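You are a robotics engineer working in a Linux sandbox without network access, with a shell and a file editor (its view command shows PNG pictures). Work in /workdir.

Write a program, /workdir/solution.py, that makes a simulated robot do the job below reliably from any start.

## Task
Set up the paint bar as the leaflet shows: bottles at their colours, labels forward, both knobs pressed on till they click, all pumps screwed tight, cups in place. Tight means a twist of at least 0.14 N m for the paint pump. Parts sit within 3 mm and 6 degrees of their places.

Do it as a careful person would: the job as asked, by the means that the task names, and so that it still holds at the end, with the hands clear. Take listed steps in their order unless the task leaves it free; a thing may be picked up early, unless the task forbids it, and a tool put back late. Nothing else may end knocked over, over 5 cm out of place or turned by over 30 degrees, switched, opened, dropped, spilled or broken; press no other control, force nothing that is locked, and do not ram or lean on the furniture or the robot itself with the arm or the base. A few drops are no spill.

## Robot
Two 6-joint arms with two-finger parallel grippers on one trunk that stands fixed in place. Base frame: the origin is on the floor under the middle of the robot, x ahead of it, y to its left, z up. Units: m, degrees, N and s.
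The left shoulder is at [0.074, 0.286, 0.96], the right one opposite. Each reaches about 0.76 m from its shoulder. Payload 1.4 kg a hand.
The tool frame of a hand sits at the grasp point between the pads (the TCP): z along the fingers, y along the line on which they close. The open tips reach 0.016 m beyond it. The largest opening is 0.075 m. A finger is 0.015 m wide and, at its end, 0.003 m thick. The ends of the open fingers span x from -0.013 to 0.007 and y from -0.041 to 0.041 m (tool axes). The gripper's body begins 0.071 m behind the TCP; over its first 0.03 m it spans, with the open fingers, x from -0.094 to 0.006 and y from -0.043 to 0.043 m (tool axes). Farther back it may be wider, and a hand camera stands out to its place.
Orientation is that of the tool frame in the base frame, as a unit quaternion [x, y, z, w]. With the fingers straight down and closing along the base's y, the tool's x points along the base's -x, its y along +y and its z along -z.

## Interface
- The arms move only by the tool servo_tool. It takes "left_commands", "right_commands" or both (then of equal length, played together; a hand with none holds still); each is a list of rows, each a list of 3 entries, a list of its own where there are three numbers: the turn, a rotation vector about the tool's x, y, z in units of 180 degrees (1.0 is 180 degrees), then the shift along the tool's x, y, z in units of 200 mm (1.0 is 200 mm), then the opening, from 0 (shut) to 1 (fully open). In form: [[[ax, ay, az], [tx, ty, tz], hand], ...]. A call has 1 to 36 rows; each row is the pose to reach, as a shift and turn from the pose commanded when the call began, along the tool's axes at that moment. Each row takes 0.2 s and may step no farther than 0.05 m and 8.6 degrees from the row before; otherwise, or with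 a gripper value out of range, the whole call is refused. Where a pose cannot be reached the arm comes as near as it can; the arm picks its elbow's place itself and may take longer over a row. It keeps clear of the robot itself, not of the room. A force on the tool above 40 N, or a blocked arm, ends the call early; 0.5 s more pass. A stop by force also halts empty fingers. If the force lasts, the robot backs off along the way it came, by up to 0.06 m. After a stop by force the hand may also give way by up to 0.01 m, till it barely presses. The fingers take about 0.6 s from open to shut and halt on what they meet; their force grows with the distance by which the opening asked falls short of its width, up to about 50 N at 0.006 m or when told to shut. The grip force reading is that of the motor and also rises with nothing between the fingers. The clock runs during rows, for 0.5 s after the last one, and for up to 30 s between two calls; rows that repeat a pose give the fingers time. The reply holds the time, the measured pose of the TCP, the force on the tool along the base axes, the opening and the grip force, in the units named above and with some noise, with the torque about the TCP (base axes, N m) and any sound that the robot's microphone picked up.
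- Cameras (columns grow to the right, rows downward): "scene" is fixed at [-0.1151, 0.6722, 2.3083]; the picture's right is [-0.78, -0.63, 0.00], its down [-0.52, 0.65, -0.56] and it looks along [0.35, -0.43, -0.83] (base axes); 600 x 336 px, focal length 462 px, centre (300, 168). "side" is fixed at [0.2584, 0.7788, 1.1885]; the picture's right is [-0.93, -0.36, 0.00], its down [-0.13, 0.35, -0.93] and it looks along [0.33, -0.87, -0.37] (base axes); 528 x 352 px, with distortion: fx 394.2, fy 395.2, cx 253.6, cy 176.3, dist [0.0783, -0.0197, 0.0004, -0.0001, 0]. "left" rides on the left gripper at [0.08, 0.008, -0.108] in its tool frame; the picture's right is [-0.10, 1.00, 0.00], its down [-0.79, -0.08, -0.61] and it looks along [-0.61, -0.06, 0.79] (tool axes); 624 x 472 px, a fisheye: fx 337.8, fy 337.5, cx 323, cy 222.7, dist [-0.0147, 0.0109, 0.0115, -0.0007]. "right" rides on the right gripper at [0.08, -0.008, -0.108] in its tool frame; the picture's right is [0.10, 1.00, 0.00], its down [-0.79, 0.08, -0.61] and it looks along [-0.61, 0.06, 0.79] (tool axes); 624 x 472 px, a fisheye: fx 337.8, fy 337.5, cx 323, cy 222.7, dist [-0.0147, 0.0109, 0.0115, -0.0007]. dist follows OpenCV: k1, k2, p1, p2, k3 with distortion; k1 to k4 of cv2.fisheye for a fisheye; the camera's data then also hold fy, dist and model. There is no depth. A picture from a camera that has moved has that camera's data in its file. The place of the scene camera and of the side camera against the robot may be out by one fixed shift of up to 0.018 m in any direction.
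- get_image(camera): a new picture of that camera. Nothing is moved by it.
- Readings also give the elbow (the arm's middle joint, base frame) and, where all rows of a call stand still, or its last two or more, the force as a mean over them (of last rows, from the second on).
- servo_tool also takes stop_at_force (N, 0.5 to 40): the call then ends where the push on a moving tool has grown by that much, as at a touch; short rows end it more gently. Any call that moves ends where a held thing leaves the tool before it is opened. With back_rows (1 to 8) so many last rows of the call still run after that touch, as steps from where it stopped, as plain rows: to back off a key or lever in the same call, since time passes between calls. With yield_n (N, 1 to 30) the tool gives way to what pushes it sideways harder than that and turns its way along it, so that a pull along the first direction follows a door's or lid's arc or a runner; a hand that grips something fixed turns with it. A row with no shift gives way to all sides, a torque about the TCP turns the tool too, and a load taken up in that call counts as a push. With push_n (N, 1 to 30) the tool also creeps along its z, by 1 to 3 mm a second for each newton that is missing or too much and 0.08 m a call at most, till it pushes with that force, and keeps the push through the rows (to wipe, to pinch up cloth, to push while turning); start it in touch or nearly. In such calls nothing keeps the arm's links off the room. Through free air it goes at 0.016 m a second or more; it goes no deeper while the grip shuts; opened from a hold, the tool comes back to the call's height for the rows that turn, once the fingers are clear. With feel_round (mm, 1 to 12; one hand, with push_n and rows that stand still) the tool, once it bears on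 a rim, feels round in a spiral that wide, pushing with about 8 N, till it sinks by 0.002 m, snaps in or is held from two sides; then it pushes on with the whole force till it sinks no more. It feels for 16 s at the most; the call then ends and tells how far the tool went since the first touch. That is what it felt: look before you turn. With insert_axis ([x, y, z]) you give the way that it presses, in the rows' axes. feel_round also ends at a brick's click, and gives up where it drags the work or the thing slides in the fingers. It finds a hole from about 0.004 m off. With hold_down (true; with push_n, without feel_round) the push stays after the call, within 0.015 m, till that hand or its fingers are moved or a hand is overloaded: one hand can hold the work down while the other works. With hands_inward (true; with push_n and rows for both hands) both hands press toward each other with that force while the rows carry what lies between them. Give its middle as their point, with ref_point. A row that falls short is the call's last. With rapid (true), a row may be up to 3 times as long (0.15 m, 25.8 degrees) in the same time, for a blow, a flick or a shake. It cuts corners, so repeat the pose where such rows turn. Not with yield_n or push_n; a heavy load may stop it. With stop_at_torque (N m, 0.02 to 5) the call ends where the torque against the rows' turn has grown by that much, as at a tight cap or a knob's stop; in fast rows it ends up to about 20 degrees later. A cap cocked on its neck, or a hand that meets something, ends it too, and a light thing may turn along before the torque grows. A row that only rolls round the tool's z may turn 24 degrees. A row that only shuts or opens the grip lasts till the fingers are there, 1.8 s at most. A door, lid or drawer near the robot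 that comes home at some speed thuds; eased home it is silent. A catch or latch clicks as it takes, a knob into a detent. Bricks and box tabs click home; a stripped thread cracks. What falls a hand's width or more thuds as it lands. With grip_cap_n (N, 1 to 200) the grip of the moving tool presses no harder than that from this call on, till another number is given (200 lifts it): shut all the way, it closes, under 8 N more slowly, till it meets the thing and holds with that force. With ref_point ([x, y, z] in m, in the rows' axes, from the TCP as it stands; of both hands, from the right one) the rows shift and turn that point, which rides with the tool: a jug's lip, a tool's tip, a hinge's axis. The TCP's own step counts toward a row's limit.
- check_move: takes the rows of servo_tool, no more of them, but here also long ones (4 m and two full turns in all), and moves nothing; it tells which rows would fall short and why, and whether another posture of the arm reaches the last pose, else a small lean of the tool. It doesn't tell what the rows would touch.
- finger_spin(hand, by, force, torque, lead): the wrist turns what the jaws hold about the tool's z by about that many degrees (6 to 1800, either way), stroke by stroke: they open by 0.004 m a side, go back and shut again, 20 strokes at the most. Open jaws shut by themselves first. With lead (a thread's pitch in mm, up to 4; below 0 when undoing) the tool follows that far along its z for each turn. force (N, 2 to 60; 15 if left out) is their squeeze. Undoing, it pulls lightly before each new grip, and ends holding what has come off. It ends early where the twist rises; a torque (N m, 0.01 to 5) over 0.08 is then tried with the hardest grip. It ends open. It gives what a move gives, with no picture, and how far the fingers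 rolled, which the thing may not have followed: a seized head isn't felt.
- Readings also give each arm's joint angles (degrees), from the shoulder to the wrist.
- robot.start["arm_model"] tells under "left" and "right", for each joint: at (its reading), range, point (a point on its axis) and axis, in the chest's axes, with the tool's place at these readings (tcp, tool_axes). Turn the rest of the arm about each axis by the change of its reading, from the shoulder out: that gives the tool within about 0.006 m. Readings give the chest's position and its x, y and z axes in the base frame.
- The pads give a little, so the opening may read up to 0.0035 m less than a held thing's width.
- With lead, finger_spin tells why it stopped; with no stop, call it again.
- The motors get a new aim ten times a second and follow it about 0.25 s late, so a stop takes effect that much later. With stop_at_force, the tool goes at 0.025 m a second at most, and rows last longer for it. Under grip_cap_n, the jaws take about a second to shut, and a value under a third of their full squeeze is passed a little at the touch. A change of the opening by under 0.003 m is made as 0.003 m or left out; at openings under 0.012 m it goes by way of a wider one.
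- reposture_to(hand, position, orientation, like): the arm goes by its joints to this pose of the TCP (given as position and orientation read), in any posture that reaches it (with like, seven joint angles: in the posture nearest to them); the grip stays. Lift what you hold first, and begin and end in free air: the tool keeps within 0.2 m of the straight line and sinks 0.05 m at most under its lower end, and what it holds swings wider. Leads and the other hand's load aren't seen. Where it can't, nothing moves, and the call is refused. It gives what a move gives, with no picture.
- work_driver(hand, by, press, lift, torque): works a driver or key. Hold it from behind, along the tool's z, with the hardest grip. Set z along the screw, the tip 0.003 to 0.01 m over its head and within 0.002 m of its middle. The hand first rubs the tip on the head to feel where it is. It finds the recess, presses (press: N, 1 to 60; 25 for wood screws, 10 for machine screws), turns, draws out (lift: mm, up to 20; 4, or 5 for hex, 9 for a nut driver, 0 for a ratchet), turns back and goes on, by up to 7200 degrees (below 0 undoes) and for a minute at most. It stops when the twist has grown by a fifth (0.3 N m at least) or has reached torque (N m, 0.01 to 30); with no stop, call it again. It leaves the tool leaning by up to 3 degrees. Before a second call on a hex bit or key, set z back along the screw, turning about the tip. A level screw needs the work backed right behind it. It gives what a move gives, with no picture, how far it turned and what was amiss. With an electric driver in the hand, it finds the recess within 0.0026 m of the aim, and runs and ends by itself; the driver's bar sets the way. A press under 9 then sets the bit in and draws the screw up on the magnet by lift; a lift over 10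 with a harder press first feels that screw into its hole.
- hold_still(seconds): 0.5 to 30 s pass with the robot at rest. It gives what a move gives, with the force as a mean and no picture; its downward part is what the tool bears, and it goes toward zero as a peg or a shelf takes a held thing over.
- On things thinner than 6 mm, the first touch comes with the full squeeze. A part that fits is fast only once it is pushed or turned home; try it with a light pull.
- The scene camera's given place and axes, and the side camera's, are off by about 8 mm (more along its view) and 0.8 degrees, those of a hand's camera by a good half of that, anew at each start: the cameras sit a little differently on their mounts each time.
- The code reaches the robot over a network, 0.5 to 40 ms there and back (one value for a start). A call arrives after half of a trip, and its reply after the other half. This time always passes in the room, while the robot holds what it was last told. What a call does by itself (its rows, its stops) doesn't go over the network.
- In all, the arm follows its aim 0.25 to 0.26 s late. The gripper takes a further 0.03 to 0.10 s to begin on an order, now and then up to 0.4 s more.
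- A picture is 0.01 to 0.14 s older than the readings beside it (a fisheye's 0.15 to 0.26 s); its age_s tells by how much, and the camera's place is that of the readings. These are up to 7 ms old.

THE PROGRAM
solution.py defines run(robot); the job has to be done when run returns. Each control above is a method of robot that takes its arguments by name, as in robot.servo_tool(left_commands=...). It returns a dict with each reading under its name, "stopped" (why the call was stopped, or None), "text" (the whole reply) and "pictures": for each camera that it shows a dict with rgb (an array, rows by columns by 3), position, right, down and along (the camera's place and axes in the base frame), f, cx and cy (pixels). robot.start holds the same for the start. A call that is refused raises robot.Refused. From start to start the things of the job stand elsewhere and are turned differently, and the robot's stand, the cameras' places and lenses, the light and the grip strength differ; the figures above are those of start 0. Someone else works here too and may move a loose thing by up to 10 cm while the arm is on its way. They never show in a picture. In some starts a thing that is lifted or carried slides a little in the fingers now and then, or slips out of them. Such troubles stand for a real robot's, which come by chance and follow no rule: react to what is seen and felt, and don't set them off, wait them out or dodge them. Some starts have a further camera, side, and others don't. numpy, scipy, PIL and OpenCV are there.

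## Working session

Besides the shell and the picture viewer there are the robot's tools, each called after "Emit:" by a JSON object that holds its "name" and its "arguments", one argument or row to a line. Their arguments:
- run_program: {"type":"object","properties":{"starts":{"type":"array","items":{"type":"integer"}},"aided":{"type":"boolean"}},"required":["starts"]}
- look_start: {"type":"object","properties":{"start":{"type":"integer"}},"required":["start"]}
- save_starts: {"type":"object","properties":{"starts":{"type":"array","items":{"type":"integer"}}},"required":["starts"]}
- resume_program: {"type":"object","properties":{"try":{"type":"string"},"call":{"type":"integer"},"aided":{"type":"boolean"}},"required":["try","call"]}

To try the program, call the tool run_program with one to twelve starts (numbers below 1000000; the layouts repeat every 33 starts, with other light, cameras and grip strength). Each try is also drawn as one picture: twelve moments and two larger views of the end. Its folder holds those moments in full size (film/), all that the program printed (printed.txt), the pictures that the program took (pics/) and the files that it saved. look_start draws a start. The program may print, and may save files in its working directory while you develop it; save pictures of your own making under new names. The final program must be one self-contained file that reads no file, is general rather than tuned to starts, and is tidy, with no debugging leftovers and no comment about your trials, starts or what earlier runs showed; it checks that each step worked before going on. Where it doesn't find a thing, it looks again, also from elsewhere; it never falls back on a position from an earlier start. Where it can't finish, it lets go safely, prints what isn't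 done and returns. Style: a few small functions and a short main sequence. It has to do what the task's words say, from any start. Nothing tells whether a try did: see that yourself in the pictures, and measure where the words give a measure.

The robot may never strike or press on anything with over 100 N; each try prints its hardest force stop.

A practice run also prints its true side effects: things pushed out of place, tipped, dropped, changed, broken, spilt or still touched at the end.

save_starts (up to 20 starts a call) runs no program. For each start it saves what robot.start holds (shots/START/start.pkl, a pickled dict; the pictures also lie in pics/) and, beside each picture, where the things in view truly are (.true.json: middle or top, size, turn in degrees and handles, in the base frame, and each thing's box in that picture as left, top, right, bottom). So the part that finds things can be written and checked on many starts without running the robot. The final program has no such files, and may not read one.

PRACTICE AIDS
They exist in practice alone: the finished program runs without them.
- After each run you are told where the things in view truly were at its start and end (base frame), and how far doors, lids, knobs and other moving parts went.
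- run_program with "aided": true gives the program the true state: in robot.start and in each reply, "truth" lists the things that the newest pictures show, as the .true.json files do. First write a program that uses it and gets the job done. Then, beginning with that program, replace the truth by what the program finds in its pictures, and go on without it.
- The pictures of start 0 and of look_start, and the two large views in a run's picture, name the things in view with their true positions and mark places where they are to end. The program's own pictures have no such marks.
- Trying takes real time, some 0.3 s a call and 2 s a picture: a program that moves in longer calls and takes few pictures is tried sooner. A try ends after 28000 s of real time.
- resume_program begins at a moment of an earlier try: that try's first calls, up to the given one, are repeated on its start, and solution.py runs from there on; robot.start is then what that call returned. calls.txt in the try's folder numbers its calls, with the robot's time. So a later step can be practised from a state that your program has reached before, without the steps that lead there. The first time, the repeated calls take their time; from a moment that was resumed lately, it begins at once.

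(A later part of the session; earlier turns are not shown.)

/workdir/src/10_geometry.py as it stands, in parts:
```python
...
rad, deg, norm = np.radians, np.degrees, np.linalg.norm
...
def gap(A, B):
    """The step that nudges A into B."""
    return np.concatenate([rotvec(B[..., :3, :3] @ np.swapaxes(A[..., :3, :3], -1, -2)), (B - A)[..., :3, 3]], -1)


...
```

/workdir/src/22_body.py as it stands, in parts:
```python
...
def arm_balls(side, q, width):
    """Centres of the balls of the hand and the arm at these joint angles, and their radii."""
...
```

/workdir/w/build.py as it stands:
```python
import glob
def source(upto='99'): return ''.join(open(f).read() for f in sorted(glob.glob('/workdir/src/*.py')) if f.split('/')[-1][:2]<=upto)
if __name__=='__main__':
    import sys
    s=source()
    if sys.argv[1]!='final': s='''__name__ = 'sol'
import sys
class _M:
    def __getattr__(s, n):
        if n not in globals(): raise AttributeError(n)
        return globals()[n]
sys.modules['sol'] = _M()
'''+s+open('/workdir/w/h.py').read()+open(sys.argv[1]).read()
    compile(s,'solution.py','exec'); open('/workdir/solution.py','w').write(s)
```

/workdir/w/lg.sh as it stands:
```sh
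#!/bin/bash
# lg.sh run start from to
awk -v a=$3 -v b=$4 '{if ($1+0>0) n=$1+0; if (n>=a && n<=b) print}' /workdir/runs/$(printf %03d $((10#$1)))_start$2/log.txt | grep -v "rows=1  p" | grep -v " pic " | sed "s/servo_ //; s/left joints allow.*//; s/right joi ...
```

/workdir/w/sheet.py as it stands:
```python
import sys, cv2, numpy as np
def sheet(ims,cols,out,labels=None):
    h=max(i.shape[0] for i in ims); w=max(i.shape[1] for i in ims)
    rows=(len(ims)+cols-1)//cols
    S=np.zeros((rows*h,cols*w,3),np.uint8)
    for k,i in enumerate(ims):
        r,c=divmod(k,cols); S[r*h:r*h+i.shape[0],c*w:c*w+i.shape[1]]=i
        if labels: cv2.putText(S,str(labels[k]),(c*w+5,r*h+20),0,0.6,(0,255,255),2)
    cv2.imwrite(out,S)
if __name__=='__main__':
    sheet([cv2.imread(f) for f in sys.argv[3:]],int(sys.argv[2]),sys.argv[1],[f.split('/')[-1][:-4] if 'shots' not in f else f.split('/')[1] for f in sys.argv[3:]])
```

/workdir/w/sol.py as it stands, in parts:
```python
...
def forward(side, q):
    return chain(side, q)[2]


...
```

```bash
cd /workdir; W=150 bash w/lg.sh 15 4 52 130 | sed 's/trim=\[[^]]*\]//' | head -24; echo ...; W=150 bash w/lg.sh 15 4 170 240 | sed 's/trim=\[[^]]*\]//' | grep -v "^[0-9].*rows=[23] "; echo ...;  W=150 bash w/lg.sh 15 4 641 672 | sed 's/trim=\[[^]]*\]//'
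```

```text
# [survey] call 52 t=50 cpu=21
## missing [('pump', 1)]
53 t=71.9 l rows=1 {'grip_cap_n': 200} p=[ 265.1 471.5 1031.5] F=[0.7, 0.0, 0.0] w=42.0 
54 t=76.3 l rows=19 p=[605.9 112. 992.7] F=[-2.0, 2.0, -1.0] w=42.0 err=[ 2.1 -2.5 1. ] 0.7  
55 t=78.4 l rows=8 p=[581.3 -4.4 828.4] F=[-0.7, 1.4, 1.0] w=42.0 err=[-0.4 -1.4 1.9] 0.5  
# look 57 l bas 0.55/306(5)
58 t=80.5 l rows=3 p=[593. -8.6 812.3] F=[-1.7, 1.0, 0.5] w=42.0 err=[ 2. -1.2 -0.8] 0.4  
59 t=81.5 l rows=2 p=[586.7 -2.6 804.4] F=[-2.5, 0.8, -0.8] w=42.0 err=[-5.1 3.3 -8.6] 1.5  
# look 61 l bas 0.57/283(2)
62 t=83.6 l rows=3 p=[603.2 -4.9 795.9] F=[-3.0, 2.5, -0.5] w=42.0 err=[ 0.2 0.2 -1.3] 0.2  
63 t=84.5 l rows=1 {'grip_cap_n': 200} p=[606.6 -7.9 801.4] F=[-2.4, 0.5, 0.1] w=16.0 
64 t=86.9 l rows=7 p=[604.1 -6.2 820.2] F=[0.6, -0.8, -5.1] w=16.0 stopped in row 7 (left hand): the arm was blocked; the commanded pose stops so far:
65 t=87.9 l rows=2 p=[602.6 -4.8 813. ] F=[0.6, -0.4, -4.1] w=16.0 stops so far: 1 err=[ -3.2 1.9 -16.4] 1.1  
# look 67 l bas 0.58/206(9)
# base lean 5.2 z 748.8
## TROUBLE 67 the left arm cannot reach
# [trouble67] call 67 t=89 cpu=22
# look 69 l bas 0.59/205(0)
70 t=91.8 l rows=7 p=[444.1 -3.5 817.8] F=[1.4, -2.2, -5.8] w=16.0 stops so far: 1 err=[ -7.6 1.2 -10.2] 2.8  
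# look 72 l bas 0.59/202(2) pla 0.11/94!(2) rai 0.19/70!(1)
73 t=93.8 l rows=3 p=[452.4 -8.6 806.4] F=[0.7, 0.4, -4.0] w=16.0 stops so far: 1 err=[ 2. -4.2 8.4] 1.9  
74 t=96.5 l rows=11 p=[449.1 -5.2 793.7] F=[-2.0, -0.2, 5.1] w=16.0 stops so far: 1 err=[-2. -1.7 1. ] 0.6  P[-0. -0
75 t=97.5 l rows=1 {'grip_cap_n': 200} p=[444.9 0.6 782.7] F=[-1.2, 0.2, 0.2] w=32.0 stops so far: 1
76 t=98.8 l rows=4 p=[423.4 2.9 808.1] F=[0.3, -1.5, -0.2] w=32.0 stops so far: 1 err=[ -6.3 3.6 -12.5] 2.0  
...
# look 170 r bas 0.63/105(0) whi 0.49/66(1)
## 27 white true [-98.6 31.7 76. ] yaw -1 tilt 0 z [0.748, 0.8
# white true [-98.6 31.7 76. ] yaw -1 tilt 0 z [0.748, 0.884] | mine [-98.4 30.7 77.4] yaw 0.1 tilt 0.4
# [white0] call 170 t=209 cpu=30
# take yellow left cost 1.4 tilt 30 w 22 signs [ 6.1 -1.8 0. -0.4]
171 t=214.2 r rows=20 p=[ 268.5 -472. 1027.6] F=[0.5, 0.3, -0.1] w=75.0 stops so far: 1 err=[ 1.7 1.6 -2.4] 0.6  
172 t=214.9 l rows=1 {'grip_cap_n': 200} p=[409.3 80.7 915.5] F=[0.6, -0.3, -0.3] w=50.4 stops so far: 1
173 t=217.1 l rows=8 p=[ 454.9 136.9 1027.3] F=[-0.4, -0.4, -0.9] w=50.4 stops so far: 1 err=[ 3.5 -1.2 2.6] 0.7  
174 t=219.0 l rows=7 p=[483.1 271.1 966.3] F=[-0.2, -0.5, -0.3] w=50.4 stops so far: 1 err=[ 0.4 -0.4 2.7] 0.3  
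175 t=220.6 l rows=5 p=[517.5 338. 928.2] F=[1.1, -0.3, 0.6] w=50.4 stops so far: 1 err=[0.8 0.6 1.8] 0.7  
# look 177 l yel 0.64/94(3)
# look 181 l yel 0.62/93(2)
184 t=227.9 l rows=1 {'grip_cap_n': 200} p=[535.1 325.2 892. ] F=[1.0, -0.2, -0.3] w=23.1 stops so far: 1
185 t=229.5 l rows=5 p=[536.6 326. 920.3] F=[-0.5, -0.8, -2.9] w=23.1 stops so far: 1 err=[ 2.1 0.6 -1.8] 0.2  
# look 187 l yel 0.64/73(1)
# width 23.1 yellow true [-293.3 136.1 101. ] yaw -9 tilt 0 z [0.772, 0.909] | mine [-296.9 134.4 102.1] yaw -7.6 tilt 0.1
188 t=232.3 l rows=6 p=[ 549.8 325.7 1070.6] F=[-1.0, -0.7, -3.6] w=23.1 stops so far: 1 err=[ 0.2 -0.9 8.6] 0.9  
189 t=235.3 l rows=12 p=[ 442.4 32.5 1056. ] F=[1.0, -0.2, -2.1] w=23.1 stops so far: 1 err=[ 0.1 -2. -1.3] 0.2  
190 t=237.0 l rows=6 p=[446.6 31.9 926. ] F=[-0.2, -0.2, -2.1] w=23.1 stops so far: 1 err=[ 1.5 0.3 -1.2] 0.2  
191 t=237.8 r rows=1 {'grip_cap_n': 200} p=[ 267.6 -472. 1027.4] F=[0.3, -0.2, 0.3] w=75.0 stops so far: 1
192 t=242.2 r rows=19 p=[ 304.6 10.9 1035.8] F=[-0.4, 0.3, -0.7] w=75.0 stops so far: 1 err=[-0.5 -0.4 1.1] 0.4  
# look 195 l bas 0.53/214(2) yel 0.56/73(0)
# look 197 r bas 0.63/240(2) yel 0.67/79(2)
201 t=248.4 l rows=11 p=[444.6 32. 918.7] F=[0.9, -0.8, -1.9] w=23.1 stops so far: 1 err=[8.2 9.7 6.2] 4.5  P[-0. -
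202 t=251.7 l rows=15 p=[438.5 23.4 919.5] F=[0.4, 0.1, -2.9] w=23.1 stops so far: 1 err=[4.6 4.1 9. ] 7.9  P[-0.9 
# hook 0 sunk -6.4 [ 10.5 -10.7 22.4]
203 t=256.4 l rows=21 p=[437.9 23.4 919.2] F=[-0.5, -0.8, -2.7] w=23.1 stops so far: 1 err=[4.8 3.8 9. ] 8.0  P[-0.
# hook 1 sunk -6.3 [ 11.3 -10.6 22.3]
204 t=261.2 l rows=21 p=[439.7 23.8 920.3] F=[0.3, -0.5, -2.4] w=23.1 stops so far: 1 err=[5.1 5. 9.6] 7.9  P[-0.9 
# hook -1 sunk -7.1 [ 11. -11.9 23.1]
205 t=266.5 l rows=24 p=[437.8 26.1 920.3] F=[0.5, 0.0, -2.6] w=23.1 stops so far: 1 err=[ 4. 4.4 10.3] 7.8  P[-0.9
# hook 2 sunk -7.6 [ 8.7 -9.7 23.6]
206 t=271.9 l rows=24 p=[440.6 23.7 919.5] F=[0.7, -0.2, -2.5] w=23.1 stops so far: 1 err=[5.2 5.4 8.7] 7.7  P[-0.9
# hook -2 sunk -6.1 [ 10.4 -11.5 22.1]
207 t=273.2 l rows=4 p=[465.3 47.6 940.8] F=[-1.7, 0.7, -3.0] w=23.1 stops so far: 1 err=[18.1 13.3 20.6] 5.6  
208 t=274.5 l rows=4 p=[448.2 33.9 920.4] F=[0.6, 0.7, -2.5] w=23.1 stops so far: 1 err=[ 1. -0.3 0.1] 0.6  
# look 211 l bas 0.52/218(1) yel 0.55/72(1)
# look 213 r bas 0.63/241(1) yel 0.65/80(2)
217 t=280.5 l rows=10 p=[443.4 29.6 921.8] F=[-0.8, -0.7, -2.4] w=23.1 stops so far: 1 err=[7.2 8.3 8.4] 4.8  P[-0.
218 t=284.1 l rows=16 p=[437.5 20.7 922.5] F=[-0.2, -0.5, -2.2] w=23.1 stops so far: 1 err=[ 3.8 2.4 11.1] 8.5  P[-
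# hook 0 sunk -8.5 [ 14.7 -12.2 24.5]
219 t=289.2 l rows=23 p=[436.8 20.7 922.4] F=[-1.1, -0.1, -3.1] w=23.1 stops so far: 1 err=[ 3.2 1.2 11.4] 8.2  P[-
# hook 1 sunk -8.4 [ 14.1 -10.7 24.4]
220 t=294.1 l rows=22 p=[436.9 20.3 922.4] F=[1.0, -1.4, -3.4] w=23.1 stops so far: 1 err=[ 2.4 2.4 11. ] 8.4  P[-0
# hook -1 sunk -8.5 [ 14.6 -14.7 24.5]
221 t=299.9 l rows=26 p=[436.1 23.1 923.5] F=[0.8, -0.2, -2.5] w=23.1 stops so far: 1 err=[ 2.5 2.3 12.8] 8.3  P[-0
# hook 2 sunk -10.0 [ 12.3 -10.9 26. ]
222 t=305.4 l rows=25 p=[438.5 20.5 923.5] F=[0.5, -0.4, -2.7] w=23.1 stops so far: 1 err=[ 3.3 3.1 12.1] 8.5  P[-0
# hook -2 sunk -9.5 [ 14.5 -13.5 25.5]
223 t=306.9 l rows=5 p=[461.5 44.6 943. ] F=[-0.4, 0.4, -2.9] w=23.1 stops so far: 1 err=[14.5 11.1 22.2] 6.4  
# look 227 l bas 0.53/218(1) yel 0.56/71(1)
# look 229 r bas 0.61/242(1) yel 0.66/81(3)
233 t=314.1 l rows=11 p=[444. 30.3 917.9] F=[1.5, -0.3, -1.8] w=23.1 stops so far: 1 err=[8.6 8.6 5.2] 5.5  P[-0. -0
234 t=318.0 l rows=18 p=[438.7 21.2 915.9] F=[1.0, -1.3, -2.1] w=23.1 stops so far: 1 err=[5.7 2.4 5.3] 8.9  P[-0.9 
# hook 0 sunk -3.4 [ 14. -11.8 19.4]
235 t=323.3 l rows=24 p=[438.7 22.4 916.7] F=[-0.3, 0.4, -3.6] w=23.1 stops so far: 1 err=[6.3 3.1 6.4] 9.2  P[-0.9 
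# hook 1 sunk -4.6 [ 14. -12.2 20.6]
236 t=328.9 l rows=25 p=[440.7 22. 916.2] F=[1.2, -0.5, -2.8] w=23.1 stops so far: 1 err=[6.5 3.1 5.4] 9.1  P[-0.9 -
# hook -1 sunk -3.8 [ 13.6 -12.6 19.8]
237 t=335.0 l rows=28 p=[440.1 23. 916.8] F=[0.7, -0.6, -2.2] w=23.1 stops so far: 1 err=[7.4 2.1 6.7] 9.4  P[-0.9 -
# hook 2 sunk -5.0 [13.6 -9.6 21. ]
238 t=341.1 l rows=28 p=[442. 20.7 919.3] F=[0.0, -1.1, -1.9] w=23.1 stops so far: 1 err=[7.7 3.1 8.4] 9.5  P[-0.9 -
# hook -2 sunk -6.9 [ 16.1 -12.2 22.9]
239 t=342.7 l rows=5 p=[462.2 42.5 937.6] F=[0.7, 0.1, -2.7] w=23.1 stops so far: 1 err=[16.1 8.9 17.2] 6.7  
## TROUBLE 239 the yellow does not go into its seat
# [trouble239] call 239 t=343 cpu=33
...
# look 641 l bas 0.52/96(0) pla 0.57/100(1)
## 35 plate true [ 0.7 31.1 121. ] yaw -180 tilt 0 z [0.857, 0
# plate true [ 0.7 31.1 121. ] yaw -180 tilt 0 z [0.857, 0.865] | mine [ 0.9 30.6 123. ] yaw 0.2 tilt 0.1
# [plate4] call 641 t=875 cpu=56
642 t=878.8 l rows=17 p=[ 267. 476.1 1028.9] F=[-1.1, -0.9, -0.8] w=75.0 stops so far: 1 err=[ 0.2 2.5 -1.1] 0.5  
643 t=880.7 r rows=6 p=[ 473.4 -30.4 1027.1] F=[1.1, 1.4, 0.5] w=61.9 stops so far: 1 err=[-1. 0.5 4.1] 0.6  
644 t=883.6 r rows=12 p=[ 411.1 -233. 821.3] F=[0.3, 0.3, 0.5] w=61.9 stops so far: 1 err=[2.2 0.6 0.8] 0.8  
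# look 646 r kno 0.51/25!(2)
647 t=887.9 r rows=14 p=[ 418. -229.4 817.9] F=[0.4, -0.5, -0.7] w=61.9 stops so far: 1 err=[1.7 1.4 0.8] 0.4  
# look 649 r kno 0.72/30(1)
# take knob left cost 2.1 tilt 43 w 18 signs [ 0. -0.8]
650 t=890.8 r rows=7 p=[ 413.8 -338.7 944.4] F=[0.5, 0.4, 0.3] w=61.9 stops so far: 1 err=[ 0. -2.2 0.5] 0.3  
651 t=893.1 r rows=9 p=[ 265.4 -473.3 1029.1] F=[-0.8, -0.9, -0.1] w=61.9 stops so far: 1 err=[-1.4 0.3 -0.9] 0.4  
652 t=894.2 l rows=1 {'grip_cap_n': 200} p=[ 267.7 476.1 1029.6] F=[-0.7, -0.6, -0.2] w=36.0 stops so far: 1
653 t=897.6 l rows=14 p=[ 552.8 299.1 1138. ] F=[-1.4, 0.6, -0.2] w=36.0 stops so far: 1 err=[ 2.6 -1.8 2.8] 0.5  
654 t=903.2 l rows=25 p=[ 350.3 -292.4 910.3] F=[-0.1, 0.5, 0.2] w=36.0 stops so far: 1 err=[-3.4 -2.1 1.4] 0.3  
655 t=904.7 l rows=5 p=[ 327. -258.6 823.5] F=[0.2, 0.1, 0.4] w=36.0 stops so far: 1 err=[-2.6 1.2 -1.7] 0.5  
# look 657 l kno 0.73/30(4)
658 t=906.7 l rows=3 p=[ 339. -269.2 814.4] F=[0.0, -0.3, -0.3] w=36.0 stops so far: 1 err=[-0.6 1.5 -1.4] 0.4  
659 t=907.7 l rows=2 p=[ 341.9 -269.5 814.4] F=[-0.2, 1.0, -0.5] w=36.0 stops so far: 1 err=[-0.3 -0.1 -1.4] 0.4  
# look 661 l kno 0.66/30(1)
662 t=909.7 l rows=3 p=[ 357.2 -279.4 802.2] F=[-0.4, 1.1, 1.2] w=36.0 stops so far: 1 err=[ 2.2 -3.4 0.7] 0.8  
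663 t=910.6 l rows=2 p=[ 355.7 -276.5 798.1] F=[0.5, -0.7, 2.4] w=36.0 stops so far: 1 err=[ 0.6 -0.6 -3.4] 0.2  
664 t=911.5 l rows=1 {'grip_cap_n': 200} p=[ 355.8 -274.9 797.9] F=[0.2, -1.3, -0.5] w=17.5 stops so far: 1
665 t=913.2 l rows=3 p=[ 354.5 -272. 800.4] F=[0.2, -0.6, 0.9] w=17.5 stopped in row 3 (left hand): the arm was blocked; the commanded pose stops so f
# look 667 l kno 0.68/12(1)
# width 17.5 knob true [257.6 -61.7 19. ] yaw -32 tilt 89 z [0.747, 0.77] | mine [262. -59. 19.1] yaw -120.6 tilt 85.9
668 t=916.7 l rows=7 p=[ 451.6 -260.5 923.5] F=[-0.7, -1.3, -0.3] w=17.4 stopped in row 7 (left hand): the arm was blocked; the commanded pose stops s
## TROUBLE 668 the left arm was stopped on its way (stopped in row 7 (left hand): the arm was blocked; the commanded pose is now the measured one)
# [trouble668] call 668 t=917 cpu=57
# look 670 l kno 0.76/11(3)
## TROUBLE 670 there is no room for the knob
# [trouble670] call 670 t=918 cpu=58
# look 672 l kno 0.75/11(2)
## TROUBLE 672 there is no room for the knob
# [trouble672] call 672 t=919 cpu=58
```

```bash
cd /workdir; cat src/22_body.py src/60_world.py; cat w/vis.py
```

```text
# ---------------------------------------------------------------- the robot's own bulk, as balls

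def string_of_balls(a, b, radius, count):
    return np.c_[np.linspace(a, b, count), np.full(count, radius)] / 1e3


FINGER_BALLS = np.concatenate([
    string_of_balls((6 - radius, radius, z), (back + radius, radius, z), radius, count)
    for z, back, radius, count in ((14, -5, 2, 2), (8, -12, 2.5, 3), (1, -19, 3, 4), (-8, -28, 4, 4),
                                   (-19, -39, 6.5, 4), (-33, -54, 9.5, 4), (-52, -94, 13, 4))])
HAND_BALLS = np.concatenate(
    [string_of_balls((-12, y, -76), (-76, y, -76), 21, 3) for y in (-28, 0, 28)]
    + [string_of_balls((-44, 0, -112), (-44, 0, -166), 33, 3), string_of_balls((10, 0, -108), (60, 0, -122), 18, 3),
       string_of_balls((84, -8, -118), (84, 8, -118), 20, 2)])
OUTERMOST = [1, 24, 26, 49, -1, -2]


def hand_balls(width):
    """Centres in the tool frame, and radii."""
    finger = FINGER_BALLS + np.multiply.outer(width, (0, 0.5, 0, 0))[..., None, :]
    body = np.broadcast_to(HAND_BALLS, finger.shape[:-2] + HAND_BALLS.shape)
    return np.concatenate([finger, finger * (1, -1, 1, 1), body], -2)


def arm_balls(side, q, width):
    """Centres of the balls of the hand and the arm at these joint angles, and their radii."""
    axes, points, tool = chain(side, q)
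    hand = hand_balls(width)
    elbow, wrist, centre = points[..., 2, :], points[..., 3, :], points[..., 4, :]
    links = [(centre - share * axes[..., 4, :], 0.034) for share in (0.035, 0.065)] + [((wrist + centre) / 2, 0.04)]
    links += [(wrist + share * (elbow - wrist), 0.045) for share in np.linspace(0, 1, 6)]
    links += [(elbow + share * (points[..., 1, :] - elbow), 0.05) for share in (0.14, 0.28)]
    centres = np.concatenate([apply(tool, hand[..., :3]), np.stack([link[0] for link in links], -2)], -2)
    return centres, np.r_[hand_balls(0)[:, 3], [link[1] for link in links]]


class Balls:
    """An arm as something that is in the way or hides things."""

    def __init__(self, centres, radii):
        self.centres, self.radii = centres, radii
        low, high = (centres - radii[:, None]).min(0), (centres + radii[:, None]).max(0)
        self.centre, self.half = (low + high) / 2, (high - low) / 2

    def distance(self, points):
        return (cdist(points, self.centres) - self.radii).min(-1)

    def hides(self, eye, points):
        rays, centres = points - eye, self.centres - eye
        along = np.clip(rays @ centres.T / (rays ** 2).sum(1)[:, None], 0, 1)
        return (norm(along[..., None] * rays[:, None] - centres, axis=-1) < self.radii + 0.001).any(1)


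TRUNK = Shape([Prism(None, 400, 960, 500, 905, -45)] + [rod(None, 150, 905, 1030, 60, 300 * way) for way in SIDES.values()])
TABLE_TOP = Shape([Prism(None, 1000, 2400, -60, 0, 500)])
ROOMY = 0.04


def clearance(solids, centres, radii=0.0):
    """How far each ball is from the solids, up to what counts as roomy."""
    flat, reach = centres.reshape(-1, 3), np.broadcast_to(radii, centres.shape[:-1]).ravel()
    free = np.full(len(flat), ROOMY)
    for shape, T in solids:
        near = np.flatnonzero(abs(flat[:, 2] - apply(T, shape.centre)[2]) < abs(T[2, :3]) @ shape.half + reach + ROOMY)
        local = apply(inv(T), flat[near])
        close = (abs(local - shape.centre) - shape.half).max(1) < reach[near] + free[near]
        if close.any():
            near = near[close]
            free[near] = np.minimum(free[near], shape.distance(local[close]) - reach[near])
    return free.reshape(centres.shape[:-1])


def unhidden(eye, points, solids):
    """Which of the points the eye sees past the solids."""
    seen = np.ones(len(points), bool)
    for shape, T in solids:
        rays, centre = points[seen] - eye, apply(T, shape.centre) - eye
        if (norm(np.cross(unit(rays), centre), axis=1) < norm(shape.half)).any():
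            seen[seen] = ~shape.hides(apply(inv(T), eye), apply(inv(T), points[seen]))
    return seen


# ---------------------------------------------------------------- the world as the robot knows it

class Thing(Frame):
    def __init__(self, belief, name, T, cov):
        super().__init__(belief, None, T, cov)
        self.name, self.kind, self.shape = name, KINDS[name], KINDS[name].shape
        self.signs, self.missed, self.lost = np.zeros(len(SIGNS[name][0]) if name in SIGNS else 1), False, False

    @property
    def middle(self):
        return apply(self.pose, self.shape.centre)

    def play(self, slip):
        """The doubt that comes of a slip by so many millimetres: any way in a hand, else on its floor."""
        turn = slip * min(0.04 / norm(self.shape.half), 1.0)
        if isinstance(self.parent, Joints) or self.name in ("knob", "pump"):
            return spread(turn, slip)
        return spread(turn * np.array([0.1, 0.1, 1]), slip * np.array([1, 1, 0.1]))

    def proved_by(self, found):
        return found.count and found.support > self.kind.proof + 0.5 / np.sqrt(found.count)

    def read_signs(self, view, others):
        """Gathers signs of which way round it lies."""
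        if self.name in SIGNS:
            ways, sign = SIGNS[self.name]
            self.signs = self.signs + np.array([sign(view, T, others) for T in self.pose @ ways])

    @property
    def doubtful_faces(self):
        """The ways in which the faces look that may still turn out to bear its label or its hole."""
        if self.name not in FACES or (likely := self.signs > self.signs.max() - 0.5).sum() < 2:
            return np.zeros((0, 3))
        return (self.pose @ SIGNS[self.name][0])[likely, :3, :3] @ FACES[self.name]

    def orient(self):
        """Takes the likeliest way round."""
        if best := np.argmax(self.signs):
            self.local, self.signs = self.local @ SIGNS[self.name][0][best], np.roll(self.signs, -best)


class World:
    def __init__(self, robot):
        self.belief, self.known, self.edge, self.rng = Belief(), [], 0.2, np.random.default_rng(0)
        self.base, self.surveys, self.arms = None, 0, [Arm(robot, self.belief, side) for side in SIDES]
        for arm in self.arms:
            self.gauge_fingers(arm.snap(robot.start["pictures"][arm.side]))

    @property
    def things(self):
        """The things whose places are known."""
        return [each for each in self.known if not each.lost and not (each.parent and each.parent is self.base and self.base.lost)]

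    def named(self, *names):
        return [thing for thing in self.things if thing.name in names]

    def other(self, arm):
        return self.arms[arm is self.arms[0]]

    def solids(self, *without):
        """Shapes and poses of the things and arms."""
        return [(each.shape, each.pose) for each in self.things if each not in without] + [
            (Balls(*arm.balls()), np.eye(4)) for arm in self.arms if arm not in without]

    def obstacles(self, *without):
        """While a tall thing may stand anywhere, the table counts as being as high as that."""
        top = TABLE if len(self.named("base", *COLOURS)) == 5 else 0.9
        return self.solids(*without) + [(TRUNK, np.eye(4)), (TABLE_TOP, at(self.edge, 0, top))]

    def floor(self, points):
        """The height of the tray or table under the points."""
        trays = [(abs(apply(inv(tray.pose), points)[..., :2]) < TRAY.half[:2]).all(-1) for tray in self.named("left tray", "right tray")]
        return np.where(np.any(trays, 0), TRAY_TOP, TABLE)

    def snap(self, arm):
        view = arm.snap()
        view.screens = self.solids(arm, *self.things)
        return view

    def gauge_fingers(self, view):
        """Learns from a view where the fingers are against the camera."""
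        arm = view.arm
        view.camera, free, view.free = arm.camera.pose, view.free, np.ones_like(view.free)
        slope = arm.joints.slope(arm.pose[:3, 3]) - arm.camera.slope(arm.pose[:3, 3])
        doubt = self.belief.doubt(slope) + spread(0.05, 0.2)
        self.belief.absorb(slope, doubt, fit(view, Fingers(arm.width), arm.pose, doubt))
        view.free = free

    def match(self, view, thing, slips=(0,)):
        """Fits a thing to a view, and corrects all that is believed if it is there.
        With slips, it is tried whether it fits better for having moved by about so many millimetres."""
        eye = view.arm.camera
        view.camera = eye.pose
        slope = thing.slope(thing.pose[:3, 3]) - eye.slope(thing.pose[:3, 3])
        depth = np.r_[0, 0, 0, thing.middle - eye.pose[:3, 3]] * 0.00025 / np.median(thing.shape.half)
        doubt = self.belief.doubt(slope) + spread(0.04, 0.15) + np.outer(depth, depth)
        others = view.screens + self.solids(thing, *self.arms)
        fits = [fit(view, thing.shape, thing.pose, doubt + thing.play(slip), others) for slip in slips]
        best = np.argmax([each.support - (0.04 + 0.4 / np.sqrt(each.count + 1)) * rank for rank, each in enumerate(fits)])
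        if thing.proved_by(fits[best]):
            self.belief.loosen(thing, thing.play(slips[best]))
            self.belief.absorb(slope, doubt + thing.play(slips[best]), fits[best])
            view.camera = eye.pose
            thing.read_signs(view, others)
        return fits[best]

    def ground(self, thing):
        """Takes it that a thing which seems to sink into the floor, or to float just over it, rests on it."""
        for _ in range(2):
            points = apply(thing.pose, thing.shape.skin)
            heights = points[:, 2] - self.floor(points)
            if heights.min() < 0.002:
                slope, weights = thing.slope(points[heights.argmin()]), np.eye(6)[5] / 0.0005 ** 2
                self.belief.absorb(slope, self.belief.doubt(slope), Fit(None, np.diag(weights), -weights * heights.min(), 1, 1))

    def look(self, arm, *things):
        """Takes a picture and fits these things to it, then the loose ones near by. Gives those that it proves."""
        view, near = self.snap(arm), arm.camera.pose[:3, 3]
        others = [each for each in self.things if each not in things and not each.parent and each.name in PARTS and norm(each.middle - near) < 0.4]
        proved = []
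        for thing in (*things, *others):
            found = self.match(view, thing, (0, 3, 10) if thing in things else (0,))
            if thing.proved_by(found):
                proved.append(thing)
            if found.count > 25:
                thing.missed = found.support < 0.6 * thing.kind.proof
        return proved

    def recall(self, views, things=()):
        """Goes through earlier views again, with what has been learnt since. Gives the fits."""
        fits = []
        for view in views:
            joints = view.arm.joints
            now = joints.q, joints.lag
            joints.stand_at(view.q, view.lag)
            fits += [self.match(view, thing, (0, 3)) for thing in things]
            view.camera, eye = view.arm.camera.pose, view.arm.camera.pose[:3, 3]
            view.doubt = self.belief.doubt(view.arm.camera.slope(eye) - sum(base.slope(eye) for base in self.named("base")))
            joints.stand_at(*now)
        return fits

    def best_views(self, views, shape, T, others, count):
        """The views that show most of a shape, nearness counted in."""
        points = apply(T, shape.skin[::1 + len(shape.skin) // 24])
        worths = [view.sees(points, view.screens + others).mean() / norm(view.camera[:3, 3] - points.mean(0)) ** 2 for view in views]
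        return [views[k] for k in np.argsort(worths)[:-count - 1:-1] if worths[k] > 1]

    def weigh(self, views, name, T):
        """Refines a hunch in the views that show it best. Gives the evidence for it, its pose and doubt."""
        kind, others, evidence = KINDS[name], self.solids(*self.arms), 0.0
        shift, turn = 6 + 60 * norm(kind.shape.half), 3 + 0.2 / norm(kind.shape.half)
        if name in COLOURS:
            T = shifted(T, UP * (self.floor(T[:3, 3]) - T[2, 3]))
        trial = Thing(Belief(), name, T, spread((kind.lean, kind.lean, turn), (shift, shift, min(4, 2 * kind.lean + 0.2))))
        for rank, view in enumerate(self.best_views(views, kind.shape, T, others, 4)):
            lever = np.eye(6)
            lever[3:, :3] = np.cross(np.eye(3), T[:3, 3] - view.camera[:3, 3]).T
            doubt = trial.belief.cov + lever @ view.doubt @ lever.T + spread(0.1, 0.5)
            found = fit(view, kind.shape, trial.pose, doubt, view.screens + others)
            if trial.proved_by(found):
                trial.belief.absorb(np.eye(6), doubt, found)
            evidence += (found.support - kind.proof) * np.sqrt(found.count)
            if rank and evidence < 0:
                break
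        return evidence, trial.pose, trial.belief.cov

    def search(self, views, name, area):
        """Adds the things of a kind that the views show within the area (x0, x1, y0, y1) and that are not known yet."""
        kind, known = KINDS[name], -1
        while known < (known := len(self.named(name))) < kind.number:
            spots = np.stack(grid(np.arange(*area[:2], 0.005), np.arange(*area[2:], 0.005)), 1)
            for twin in self.named(name):
                spots = spots[norm(spots - twin.pose[:2, 3], axis=1) > 0.022]
            guesses = [T for rests in kind.rests for T in hunches(views, kind, rests, spots, 3 + 2 * (kind.number - known))]
            verdicts = [self.weigh(views, name, T) for T in guesses if self.vacant(kind.shape, T, 0.008)]
            verdicts = sorted((each for each in verdicts if self.vacant(kind.shape, each[1], 0.004)), key=lambda each: -each[0])
            for evidence, T, cov in verdicts:
                if len(self.named(name)) < kind.number and evidence > max(1.5, 0.7 * verdicts[0][0]) and self.vacant(kind.shape, T, 0.004):
                    self.adopt(views, name, T, 4 * cov)

    def adopt(self, views, name, T, cov):
        """Believes in a new thing, or in a lost one at its new place."""
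        if not any(each.lost for each in self.known if each.name == name):
            self.known.append(Thing(self.belief, name, T, cov))
            self.known[-1].lost = True
        thing = next(each for each in self.known if each.name == name and each.lost)
        thing.put(None, T, cov)
        thing.signs, thing.missed, thing.lost = 0 * thing.signs, False, False
        self.base = self.base or thing
        self.recall(self.best_views(views, thing.shape, T, self.solids(thing, *self.arms), 7), [thing])
        thing.orient()
        if name in PARTS:
            self.ground(thing)
        thing.lost = not self.vacant(thing.shape, thing.pose, 0.006, thing)

    def verify(self, views, thing):
        """Gives a thing up for lost if views that should show it do not."""
        fits = self.recall(self.best_views(views, thing.shape, thing.pose, self.solids(thing, *self.arms), 4), [thing])
        thing.missed = False
        thing.lost = sum(each.count for each in fits) > 40 and sum((each.support - 0.8 * thing.kind.proof) * each.count for each in fits) < 0

    def vacant(self, shape, T, depth, itself=None):
        """Whether a shape would stand free of the known things, but for this depth."""
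        cores = apply(T, np.array([np.r_[s.middle, (s.z0 + s.z1) / 2] for s in shape.solids]))
        points = np.r_[apply(T, shape.skin), cores]
        return all(thing.shape.distance(apply(inv(thing.pose), points)).min() > -depth
                   for thing in self.things if "tray" not in thing.name and thing.name != "rack" and itself not in (thing, thing.parent or thing))

    def find_all(self, views):
        """Checks what is known against a survey's views, and seeks what is missing.
        The base comes first, for it tells where the cameras truly were."""
        for view in views:
            view.table = np.median(view.arm.tables, 0)
        self.recall(views)
        central = sorted(views, key=lambda view: norm(view.pixels(np.array([0.5, 0.0, TABLE])) - (320, 100)))
        for thing in self.named("base"):
            self.verify(views, thing)
        for view in central:
            self.search([view], "base", (0.25, 0.8, -0.4, 0.5))
        if not self.named("base"):
            raise Trouble("the base is not to be seen")
        self.recall(central, [self.base])
        self.recall(views)
        for thing in self.named(*PARTS):
            if not thing.parent:
                self.verify(views, thing)
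        if not self.surveys:
            xs = np.arange(0.1, 0.5, 0.004)
            shares = agreement(views, np.stack(grid(xs, np.linspace(-0.5, 0.5, 60), [TABLE]), 1), PAINT["table"]).reshape(len(xs), -1).mean(1)
            self.edge = xs[np.argmax(shares > shares.max() / 2)]
        for name, kind in KINDS.items():
            if len(self.named(name)) < kind.number:
                self.recall(views)
                sides = (-0.7, 0.7) if self.surveys and name in PARTS else kind.sides
                self.search(views, name, (self.edge, 0.85, *self.base.pose[1, 3] + np.array(sides)))
        self.surveys += 1


import sys,pickle,os
os.environ.setdefault('OMP_NUM_THREADS','1')
sys.path.insert(0,'/workdir/w')
import build; exec(build.source())
from sheet import sheet
np.set_printoptions(suppress=True,linewidth=170,precision=2)
def picpose(p): return pose(np.array([p['right'],p['down'],p['along']]).T,p['position'])
def toolpose(r,s): return pose(Rotation.from_quat(r[s+'_orientation']).as_matrix(),r[s+'_position'])
def draw(view,items,scale=2,others=(),im=None):
    if im is None: im=cv2.resize(view.rgb[...,::-1],None,fx=scale,fy=scale,interpolation=cv2.INTER_CUBIC)
    for shape,T,col in items:
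        px,n,pa,_=view.outline(shape,T,[o for o in others if o[1] is not T])
        for p,d in zip(px,n):
            t=d[::-1]*[1,-1]*1.2; a,b=(((p+k*t+0.5)*scale-0.5)*16 for k in(1,-1))
            cv2.line(im,tuple(a.astype(int).tolist()),tuple(b.astype(int).tolist()),col,1,cv2.LINE_AA,4)
    return im
def tablecolour(rgb):
    x=rgb.reshape(-1,3)[::7].astype(float)+1; c=np.log(x); a=c[:,0]-c[:,1]; b=c[:,2]-c[:,1]
    g=np.log(rgb[395:465,260:360].reshape(-1,3).mean(0)+1); a0,b0=g[0]-g[1],g[2]-g[1]
    m=(abs(a-a0+0.11)<0.06)&(abs(b-b0+0.03)<0.08)&(x[:,1]>70)
    return np.median(x[m],0)
def truepose(t):
    n=t['name']; y=rad(t['yaw']); c=t['centre']
    if 'base' in n: return BASE,at(c[0],c[1],0.74,y)
    if 'bottle' in n and t['tilt']==0: return BOTTLES[n.split()[0]],at(c[0],c[1],c[2]-0.068,y)
    if 'rail' in n: return RAIL,at(c[0],c[1],c[2]-0.008,y)
    if 'plate' in n: return PLATE,at(c[0],c[1],c[2]-0.004,y)
    if 'cup' in n: return CUP,at(c[0],c[1],c[2]-0.016,y)
def skew(v): return np.cross(np.eye(3),v)
def camdoubt(v,T,a=0.05,d=0.012):
    G=np.eye(6); G[3:,:3]=-skew(T[:3,3]-v.camera[:3,3]); return G@np.diag([a]*3+[d]*3)**2@G.T+np.diag([0.01]*3+[0.002]*3)**2
def mkview(l):
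    s=l['cam']; v=View(l['pic'],l['r'][s+'_width'],inv(toolpose(l['r'],s))@picpose(l['pic'])); v.camera=picpose(l['pic']); v.table=tablecolour(v.rgb); return v
def refine(make,p0,obs,fixed=(),it=4,sig=2.0,prior=None):
    """obs: list of [view,T,others]; shape parameters (mm) with every view's pose free"""
    names=[k for k in p0 if k not in fixed]; p=dict(p0)
    for _ in range(it):
        S=make(**p); A=np.eye(len(names))/sig**2; b=np.array([p0[k]-p[k] for k in names])/sig**2; rs=[]
        Ss=[make(**{**p,k:p[k]+1e-3}) for k in names]
        for o in obs:
            v,T,oth=o; D=np.diag(prior or [0.01]*3+[0.002]*3)**2; f=fit(v,S,T,D,oth); o[1]=T=f.pose
            px,n,pa,J=v.outline(S,T,oth)
            if len(px)<20: continue
            off,m=v.edges_near(px,n,pa,3); w=m*np.exp(-off**2/2/0.9**2); k=w.argmax(1); r=off[np.arange(len(k)),k]; w=w.max(1)
            Q=[]
            for S2 in Ss:
                p2=v.outline(S2,T,oth)[0]
                if len(p2)!=len(px): break
                Q.append(((p2-px)*n).sum(1)/1e-3)
            else:
                Q=np.array(Q).T; N=np.linalg.inv(J.T*w@J+np.linalg.inv(D)); Qp=Q-J@N@(J.T*w@Q); A+=Q.T*w@Qp; b+=Qp.T@(w*r); rs.append((w@r**2,w.sum(),len(w)))
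        d=np.linalg.solve(A,b)
        for k,x in zip(names,d): p[k]+=x
    rs=np.sum(rs,0); print('rms %.2f support %.2f'%(np.sqrt(rs[0]/rs[1]),rs[1]/rs[2]),' '.join('%s=%.2f(%.2f)'%(k,p[k],e) for k,e in zip(names,np.sqrt(np.diag(np.linalg.inv(A))))))
    return p
def joints(side,a):
    a=rad(a); s=-SIDES[side]; return np.array([s*a[0],a[1],a[3],a[4],s*(a[5]-np.pi/2),s*a[6]])
def gravity(side,q,load=0):
    A,P,T=chain(side,q); tau=np.zeros((len(q),6))
    for j,m,c in [(1,1.4,(P[:,1]+P[:,2])/2),(2,1.0,(P[:,2]+P[:,3])/2),(3,.45,(P[:,3]+P[:,4])/2),(4,.35,P[:,4]),(5,.75,(T@[-.04,0,-.1,1])[:,:3]),(5,load,T[:,:3,3])]:
        tau[:,:j+1]+=(np.cross(c[:,None]-P,[0,0,-9.8*m])*A).sum(2)[:,:j+1]
    return tau
def load(st,run='007'):
    import truth
    S=pickle.load(open(f'/workdir/shots/{st}/start.pkl','rb')); L=pickle.load(open(f'/workdir/runs/{run}_start{st}/log.pkl','rb')); C=pickle.load(open('/workdir/w/cams7.pkl','rb'))[st]
    views=[]
    for l,(c,tab,ok) in zip(L,C):
        v=mkview(l); v.read=v.camera; v.camera=c; v.table=tab; v.ok=ok; v.side=l['cam']; views.append(v)
    return S,views,[x for x in map(truepose,truth.things(st)) if x]

class U(pickle.Unpickler):
    def find_class(s,m,n): return globals()[n] if m in('sol','vis') else super().find_class(m,n)
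def ck(run,st,tag):
    W,n=U(open(f'/workdir/runs/{int(run):03d}_start{st}/ck_{tag}.pkl','rb')).load()
    for t in W.known: t.kind=KINDS[t.name]; t.shape=t.kind.shape
    return W
```

```bash
cd /workdir; sed -n '/^63 /,/^66 /p;/^662 /,/^669 /p' runs/015_start4/log.txt | cut -c1-330; cat > w/t40.py <<'E'
from vis import *
for st in (4,11,17):
    FR=pickle.load(open(f'/workdir/runs/015_start{st}/fr.pkl','rb'))
    last={}
    for i,(side,q0,o0,path,o,q,load,push,r) in enumerate(FR):
        last[side]=q
        if len(last)<2: continue
        oth='left' if side=='right' else 'right'
        c,rr=arm_balls(side,path[-1],0.03); c2,r2=arm_balls(oth,last[oth],0.075)
        D=cdist(c,c2)-rr[:,None]-r2; a,b=np.unravel_index(D.argmin(),D.shape)
        g=gap(forward(side,path[-1]),forward(side,q))
        if D.min()<0.065 and (push is None or abs(push).max()<1.1) and push is not None and abs(push[0])<0.01 or r: print(st,i,side,'d %.0f'%(1e3*D.min()),a,b,'err',1e3*g[3:],load and load[0],push,r and 'STOP', deg(q) if r else '')
E
python w/t40.py
```

```text
63 t=84.5 servo_ l rows=1 {'grip_cap_n': 200} p=[606.6  -7.9 801.4] F=[-2.4, 0.5, 0.1] M=[-0.08, -0.1, -0.01] w=16.0  
64 t=86.9 servo_ l rows=7  p=[604.1  -6.2 820.2] F=[0.6, -0.8, -5.1] M=[-0.04, -0.2, 0.02] w=16.0 stopped in row 7 (left hand): the arm was blocked; the commanded pose  stops so far: 1 err=[-1.6  0.9 -9.3] 1.0 trim=[ 0.1  0.4 -0.5  0.4  0.1  0. ] 
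65 t=87.9 servo_ l rows=2  p=[602.6  -4.8 813. ] F=[0.6, -0.4, -4.1] M=[0.0, -0.1, -0.01] w=16.0  stops so far: 1 err=[ -3.2   1.9 -16.4] 1.1 trim=[ 0.1 -0.4 -1.   1.   0.1  0. ] 
66 t=88.6 servo_ l rows=1  p=[602.6  -4.8 813.1] F=[1.0, 0.0, -4.9] M=[0.0, -0.11, 0.0] w=16.0  stops so far: 1
662 t=909.7 servo_ l rows=3  p=[ 357.2 -279.4  802.2] F=[-0.4, 1.1, 1.2] M=[0.0, 0.04, -0.01] w=36.0  stops so far: 1 err=[ 2.2 -3.4  0.7] 0.8 trim=[-0.   0.  -0.1  0.4 -0.1  0.3] 
663 t=910.6 servo_ l rows=2  p=[ 355.7 -276.5  798.1] F=[0.5, -0.7, 2.4] M=[0.02, -0.01, 0.05] w=36.0  stops so far: 1 err=[ 0.6 -0.6 -3.4] 0.2 trim=[-0.  -0.6  0.3  0.4 -0.1  0.2] 
664 t=911.5 servo_ l rows=1 {'grip_cap_n': 200} p=[ 355.8 -274.9  797.9] F=[0.2, -1.3, -0.5] M=[-0.01, -0.01, 0.02] w=17.5  stops so far: 1
665 t=913.2 servo_ l rows=3  p=[ 354.5 -272.   800.4] F=[0.2, -0.6, 0.9] M=[0.01, -0.03, 0.0] w=17.5 stopped in row 3 (left hand): the arm was blocked; the commanded pose  stops so far: 2 err=[-1.2  2.7 -7.5] 1.0 trim=[-0.  -0.6  0.3  0.4 -0.1  0.2] 
666 t=913.9 servo_ l rows=1  p=[ 354.5 -272.   800.4] F=[-0.6, 0.1, 0.1] M=[-0.02, -0.03, 0.01] w=17.5  stops so far: 2
667 pic left
#  look 667 l kno 0.68/12(1)
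#  width 17.5 knob true [257.6 -61.7  19. ] yaw -32 tilt 89 z [0.747, 0.77] | mine [262.  -59.   19.1] yaw -120.6 tilt 85.9
668 t=916.7 servo_ l rows=7  p=[ 451.6 -260.5  923.5] F=[-0.7, -1.3, -0.3] M=[0.0, 0.0, 0.04] w=17.4 stopped in row 7 (left hand): the arm was blocked; the commanded pose  stops so far: 3 err=[ -1.3   2.7 -15.2] 1.2 trim=[-0.  -0.6  0.3  0.4 -0.1  0.2] 
## TROUBLE 668 the left arm was stopped on its way (stopped in row 7 (left hand): the arm was blocked; the commanded pose is now the measured one)
#  [trouble668] call 668 t=917 cpu=57
669 t=917.5 servo_ l rows=1  p=[ 451.5 -260.6  923.6] F=[-0.1, 0.4, -0.7] M=[0.0, 0.0, 0.03] w=17.4  stops so far: 3
4 23 left d 427 74 77 err [-1.57  0.87 -9.33] base None STOP [-31.82  69.12  38.16  37.78 -16.34 -28.46]
4 63 left d 50 48 0 err [-0.73 -0.23  0.27] white [-0. -0. -1.] None 
4 84 left d -20 69 20 err [8.24 9.74 6.16] yellow [-0. -0. -1.] None 
4 96 left d -21 69 20 err [7.18 8.31 8.38] yellow [-0. -0. -1.] None 
4 108 left d -21 69 20 err [8.57 8.62 5.24] yellow [-0. -0. -1.] None 
4 153 left d -26 69 16 err [10.46  8.93  7.38] yellow [-0. -0. -1.] None 
4 166 left d -27 69 16 err [ 7.07 10.95  8.16] yellow [-0. -0. -1.] None 
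4 179 left d -27 69 16 err [ 9.34 10.2   6.56] yellow [-0. -0. -1.] None 
4 225 left d -6 61 12 err [0.93 4.98 0.75] yellow [-0. -0. -1.] None 
4 260 left d -17 52 16 err [-1.83  1.43 -0.56] red [-0. -0. -1.] None 
4 280 left d 12 45 0 err [ 1.29 -1.62  0.89] blue [-0. -0. -1.] None 
4 305 right d 41 71 26 err [0.64 0.33 8.68] plate [-0.  -0.  -0.5] None 
4 311 right d 43 71 26 err [-1.4  -0.05 -5.6 ] plate [-0.  -0.  -0.5] None 
4 327 left d 142 68 17 err [-1.24  2.7  -7.52] knob None STOP [-67.22  66.53  53.72  14.91 -24.5  -28.26]
4 328 left d 190 52 24 err [ -1.25   2.74 -15.23] knob None STOP [-56.07  59.06  47.74  14.57 -10.98 -27.06]
11 45 left d 22 50 0 err [-0.53  0.64 -0.2 ] white [-0. -0. -1.] None 
11 66 left d 42 68 49 err [-2.38  1.93  0.55] yellow [-0. -0. -1.] None 
11 77 left d 43 68 49 err [-2.69  0.25 -0.71] yellow [-0. -0. -1.] None 
11 97 left d 39 8 0 err [-0.42  0.23  0.19] red [-0. -0. -1.] None 
11 121 left d 23 49 1 err [-1.14  0.35 -6.68] blue [-0. -0. -1.] None 
11 142 right d 50 71 33 err [ 0.14 -0.65  2.51] plate [-0.  -0.  -0.5] None 
11 163 right d 43 58 26 err [-0.48  0.08  0.49] knob [-0.  -0.  -0.5] None 
11 164 right d 50 58 26 err [-0.04 -0.06 -1.14] knob [-0. -0. -1.] None 
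11 214 right d 45 66 38 err [0.27 0.4  6.06] knob [-0.  -0.  -0.5] None 
11 220 right d 45 66 38 err [0.03 0.63 5.74] knob [-0.  -0.  -0.5] None 
11 225 right d 43 66 38 err [0.8  0.36 5.86] knob [-0.  -0.  -0.5] None 
11 230 right d 44 66 38 err [ 0.62 -0.95 -3.71] knob [-0.  -0.  -0.5] None 
11 231 right d 39 66 27 err [ 1.83 -0.11  4.73] knob [-0. -0. -1.] None 
11 265 right d 29 23 29 err [-0.64 -1.2  -7.2 ] pump [-0.  -0.  -0.5] None 
17 44 left d 47 51 0 err [-1.17 -0.51  0.25] white [-0. -0. -1.] None 
17 65 left d 8 69 20 err [-0.8   0.74 -2.51] yellow [-0. -0. -1.] None 
17 89 left d 26 68 24 err [-1.25  0.83 -4.37] red [-0. -0. -1.] None 
17 115 left d -6 69 24 err [ 0.34 -0.28  8.53] blue [-0. -0. -1.] None 
17 127 left d -6 69 24 err [-0.49  0.58 15.28] blue [-0. -0. -1.] None 
17 139 left d -6 69 24 err [-0.07 -0.38 15.39] blue [-0. -0. -1.] None 
```

View /workdir/runs/015_start4/film.png

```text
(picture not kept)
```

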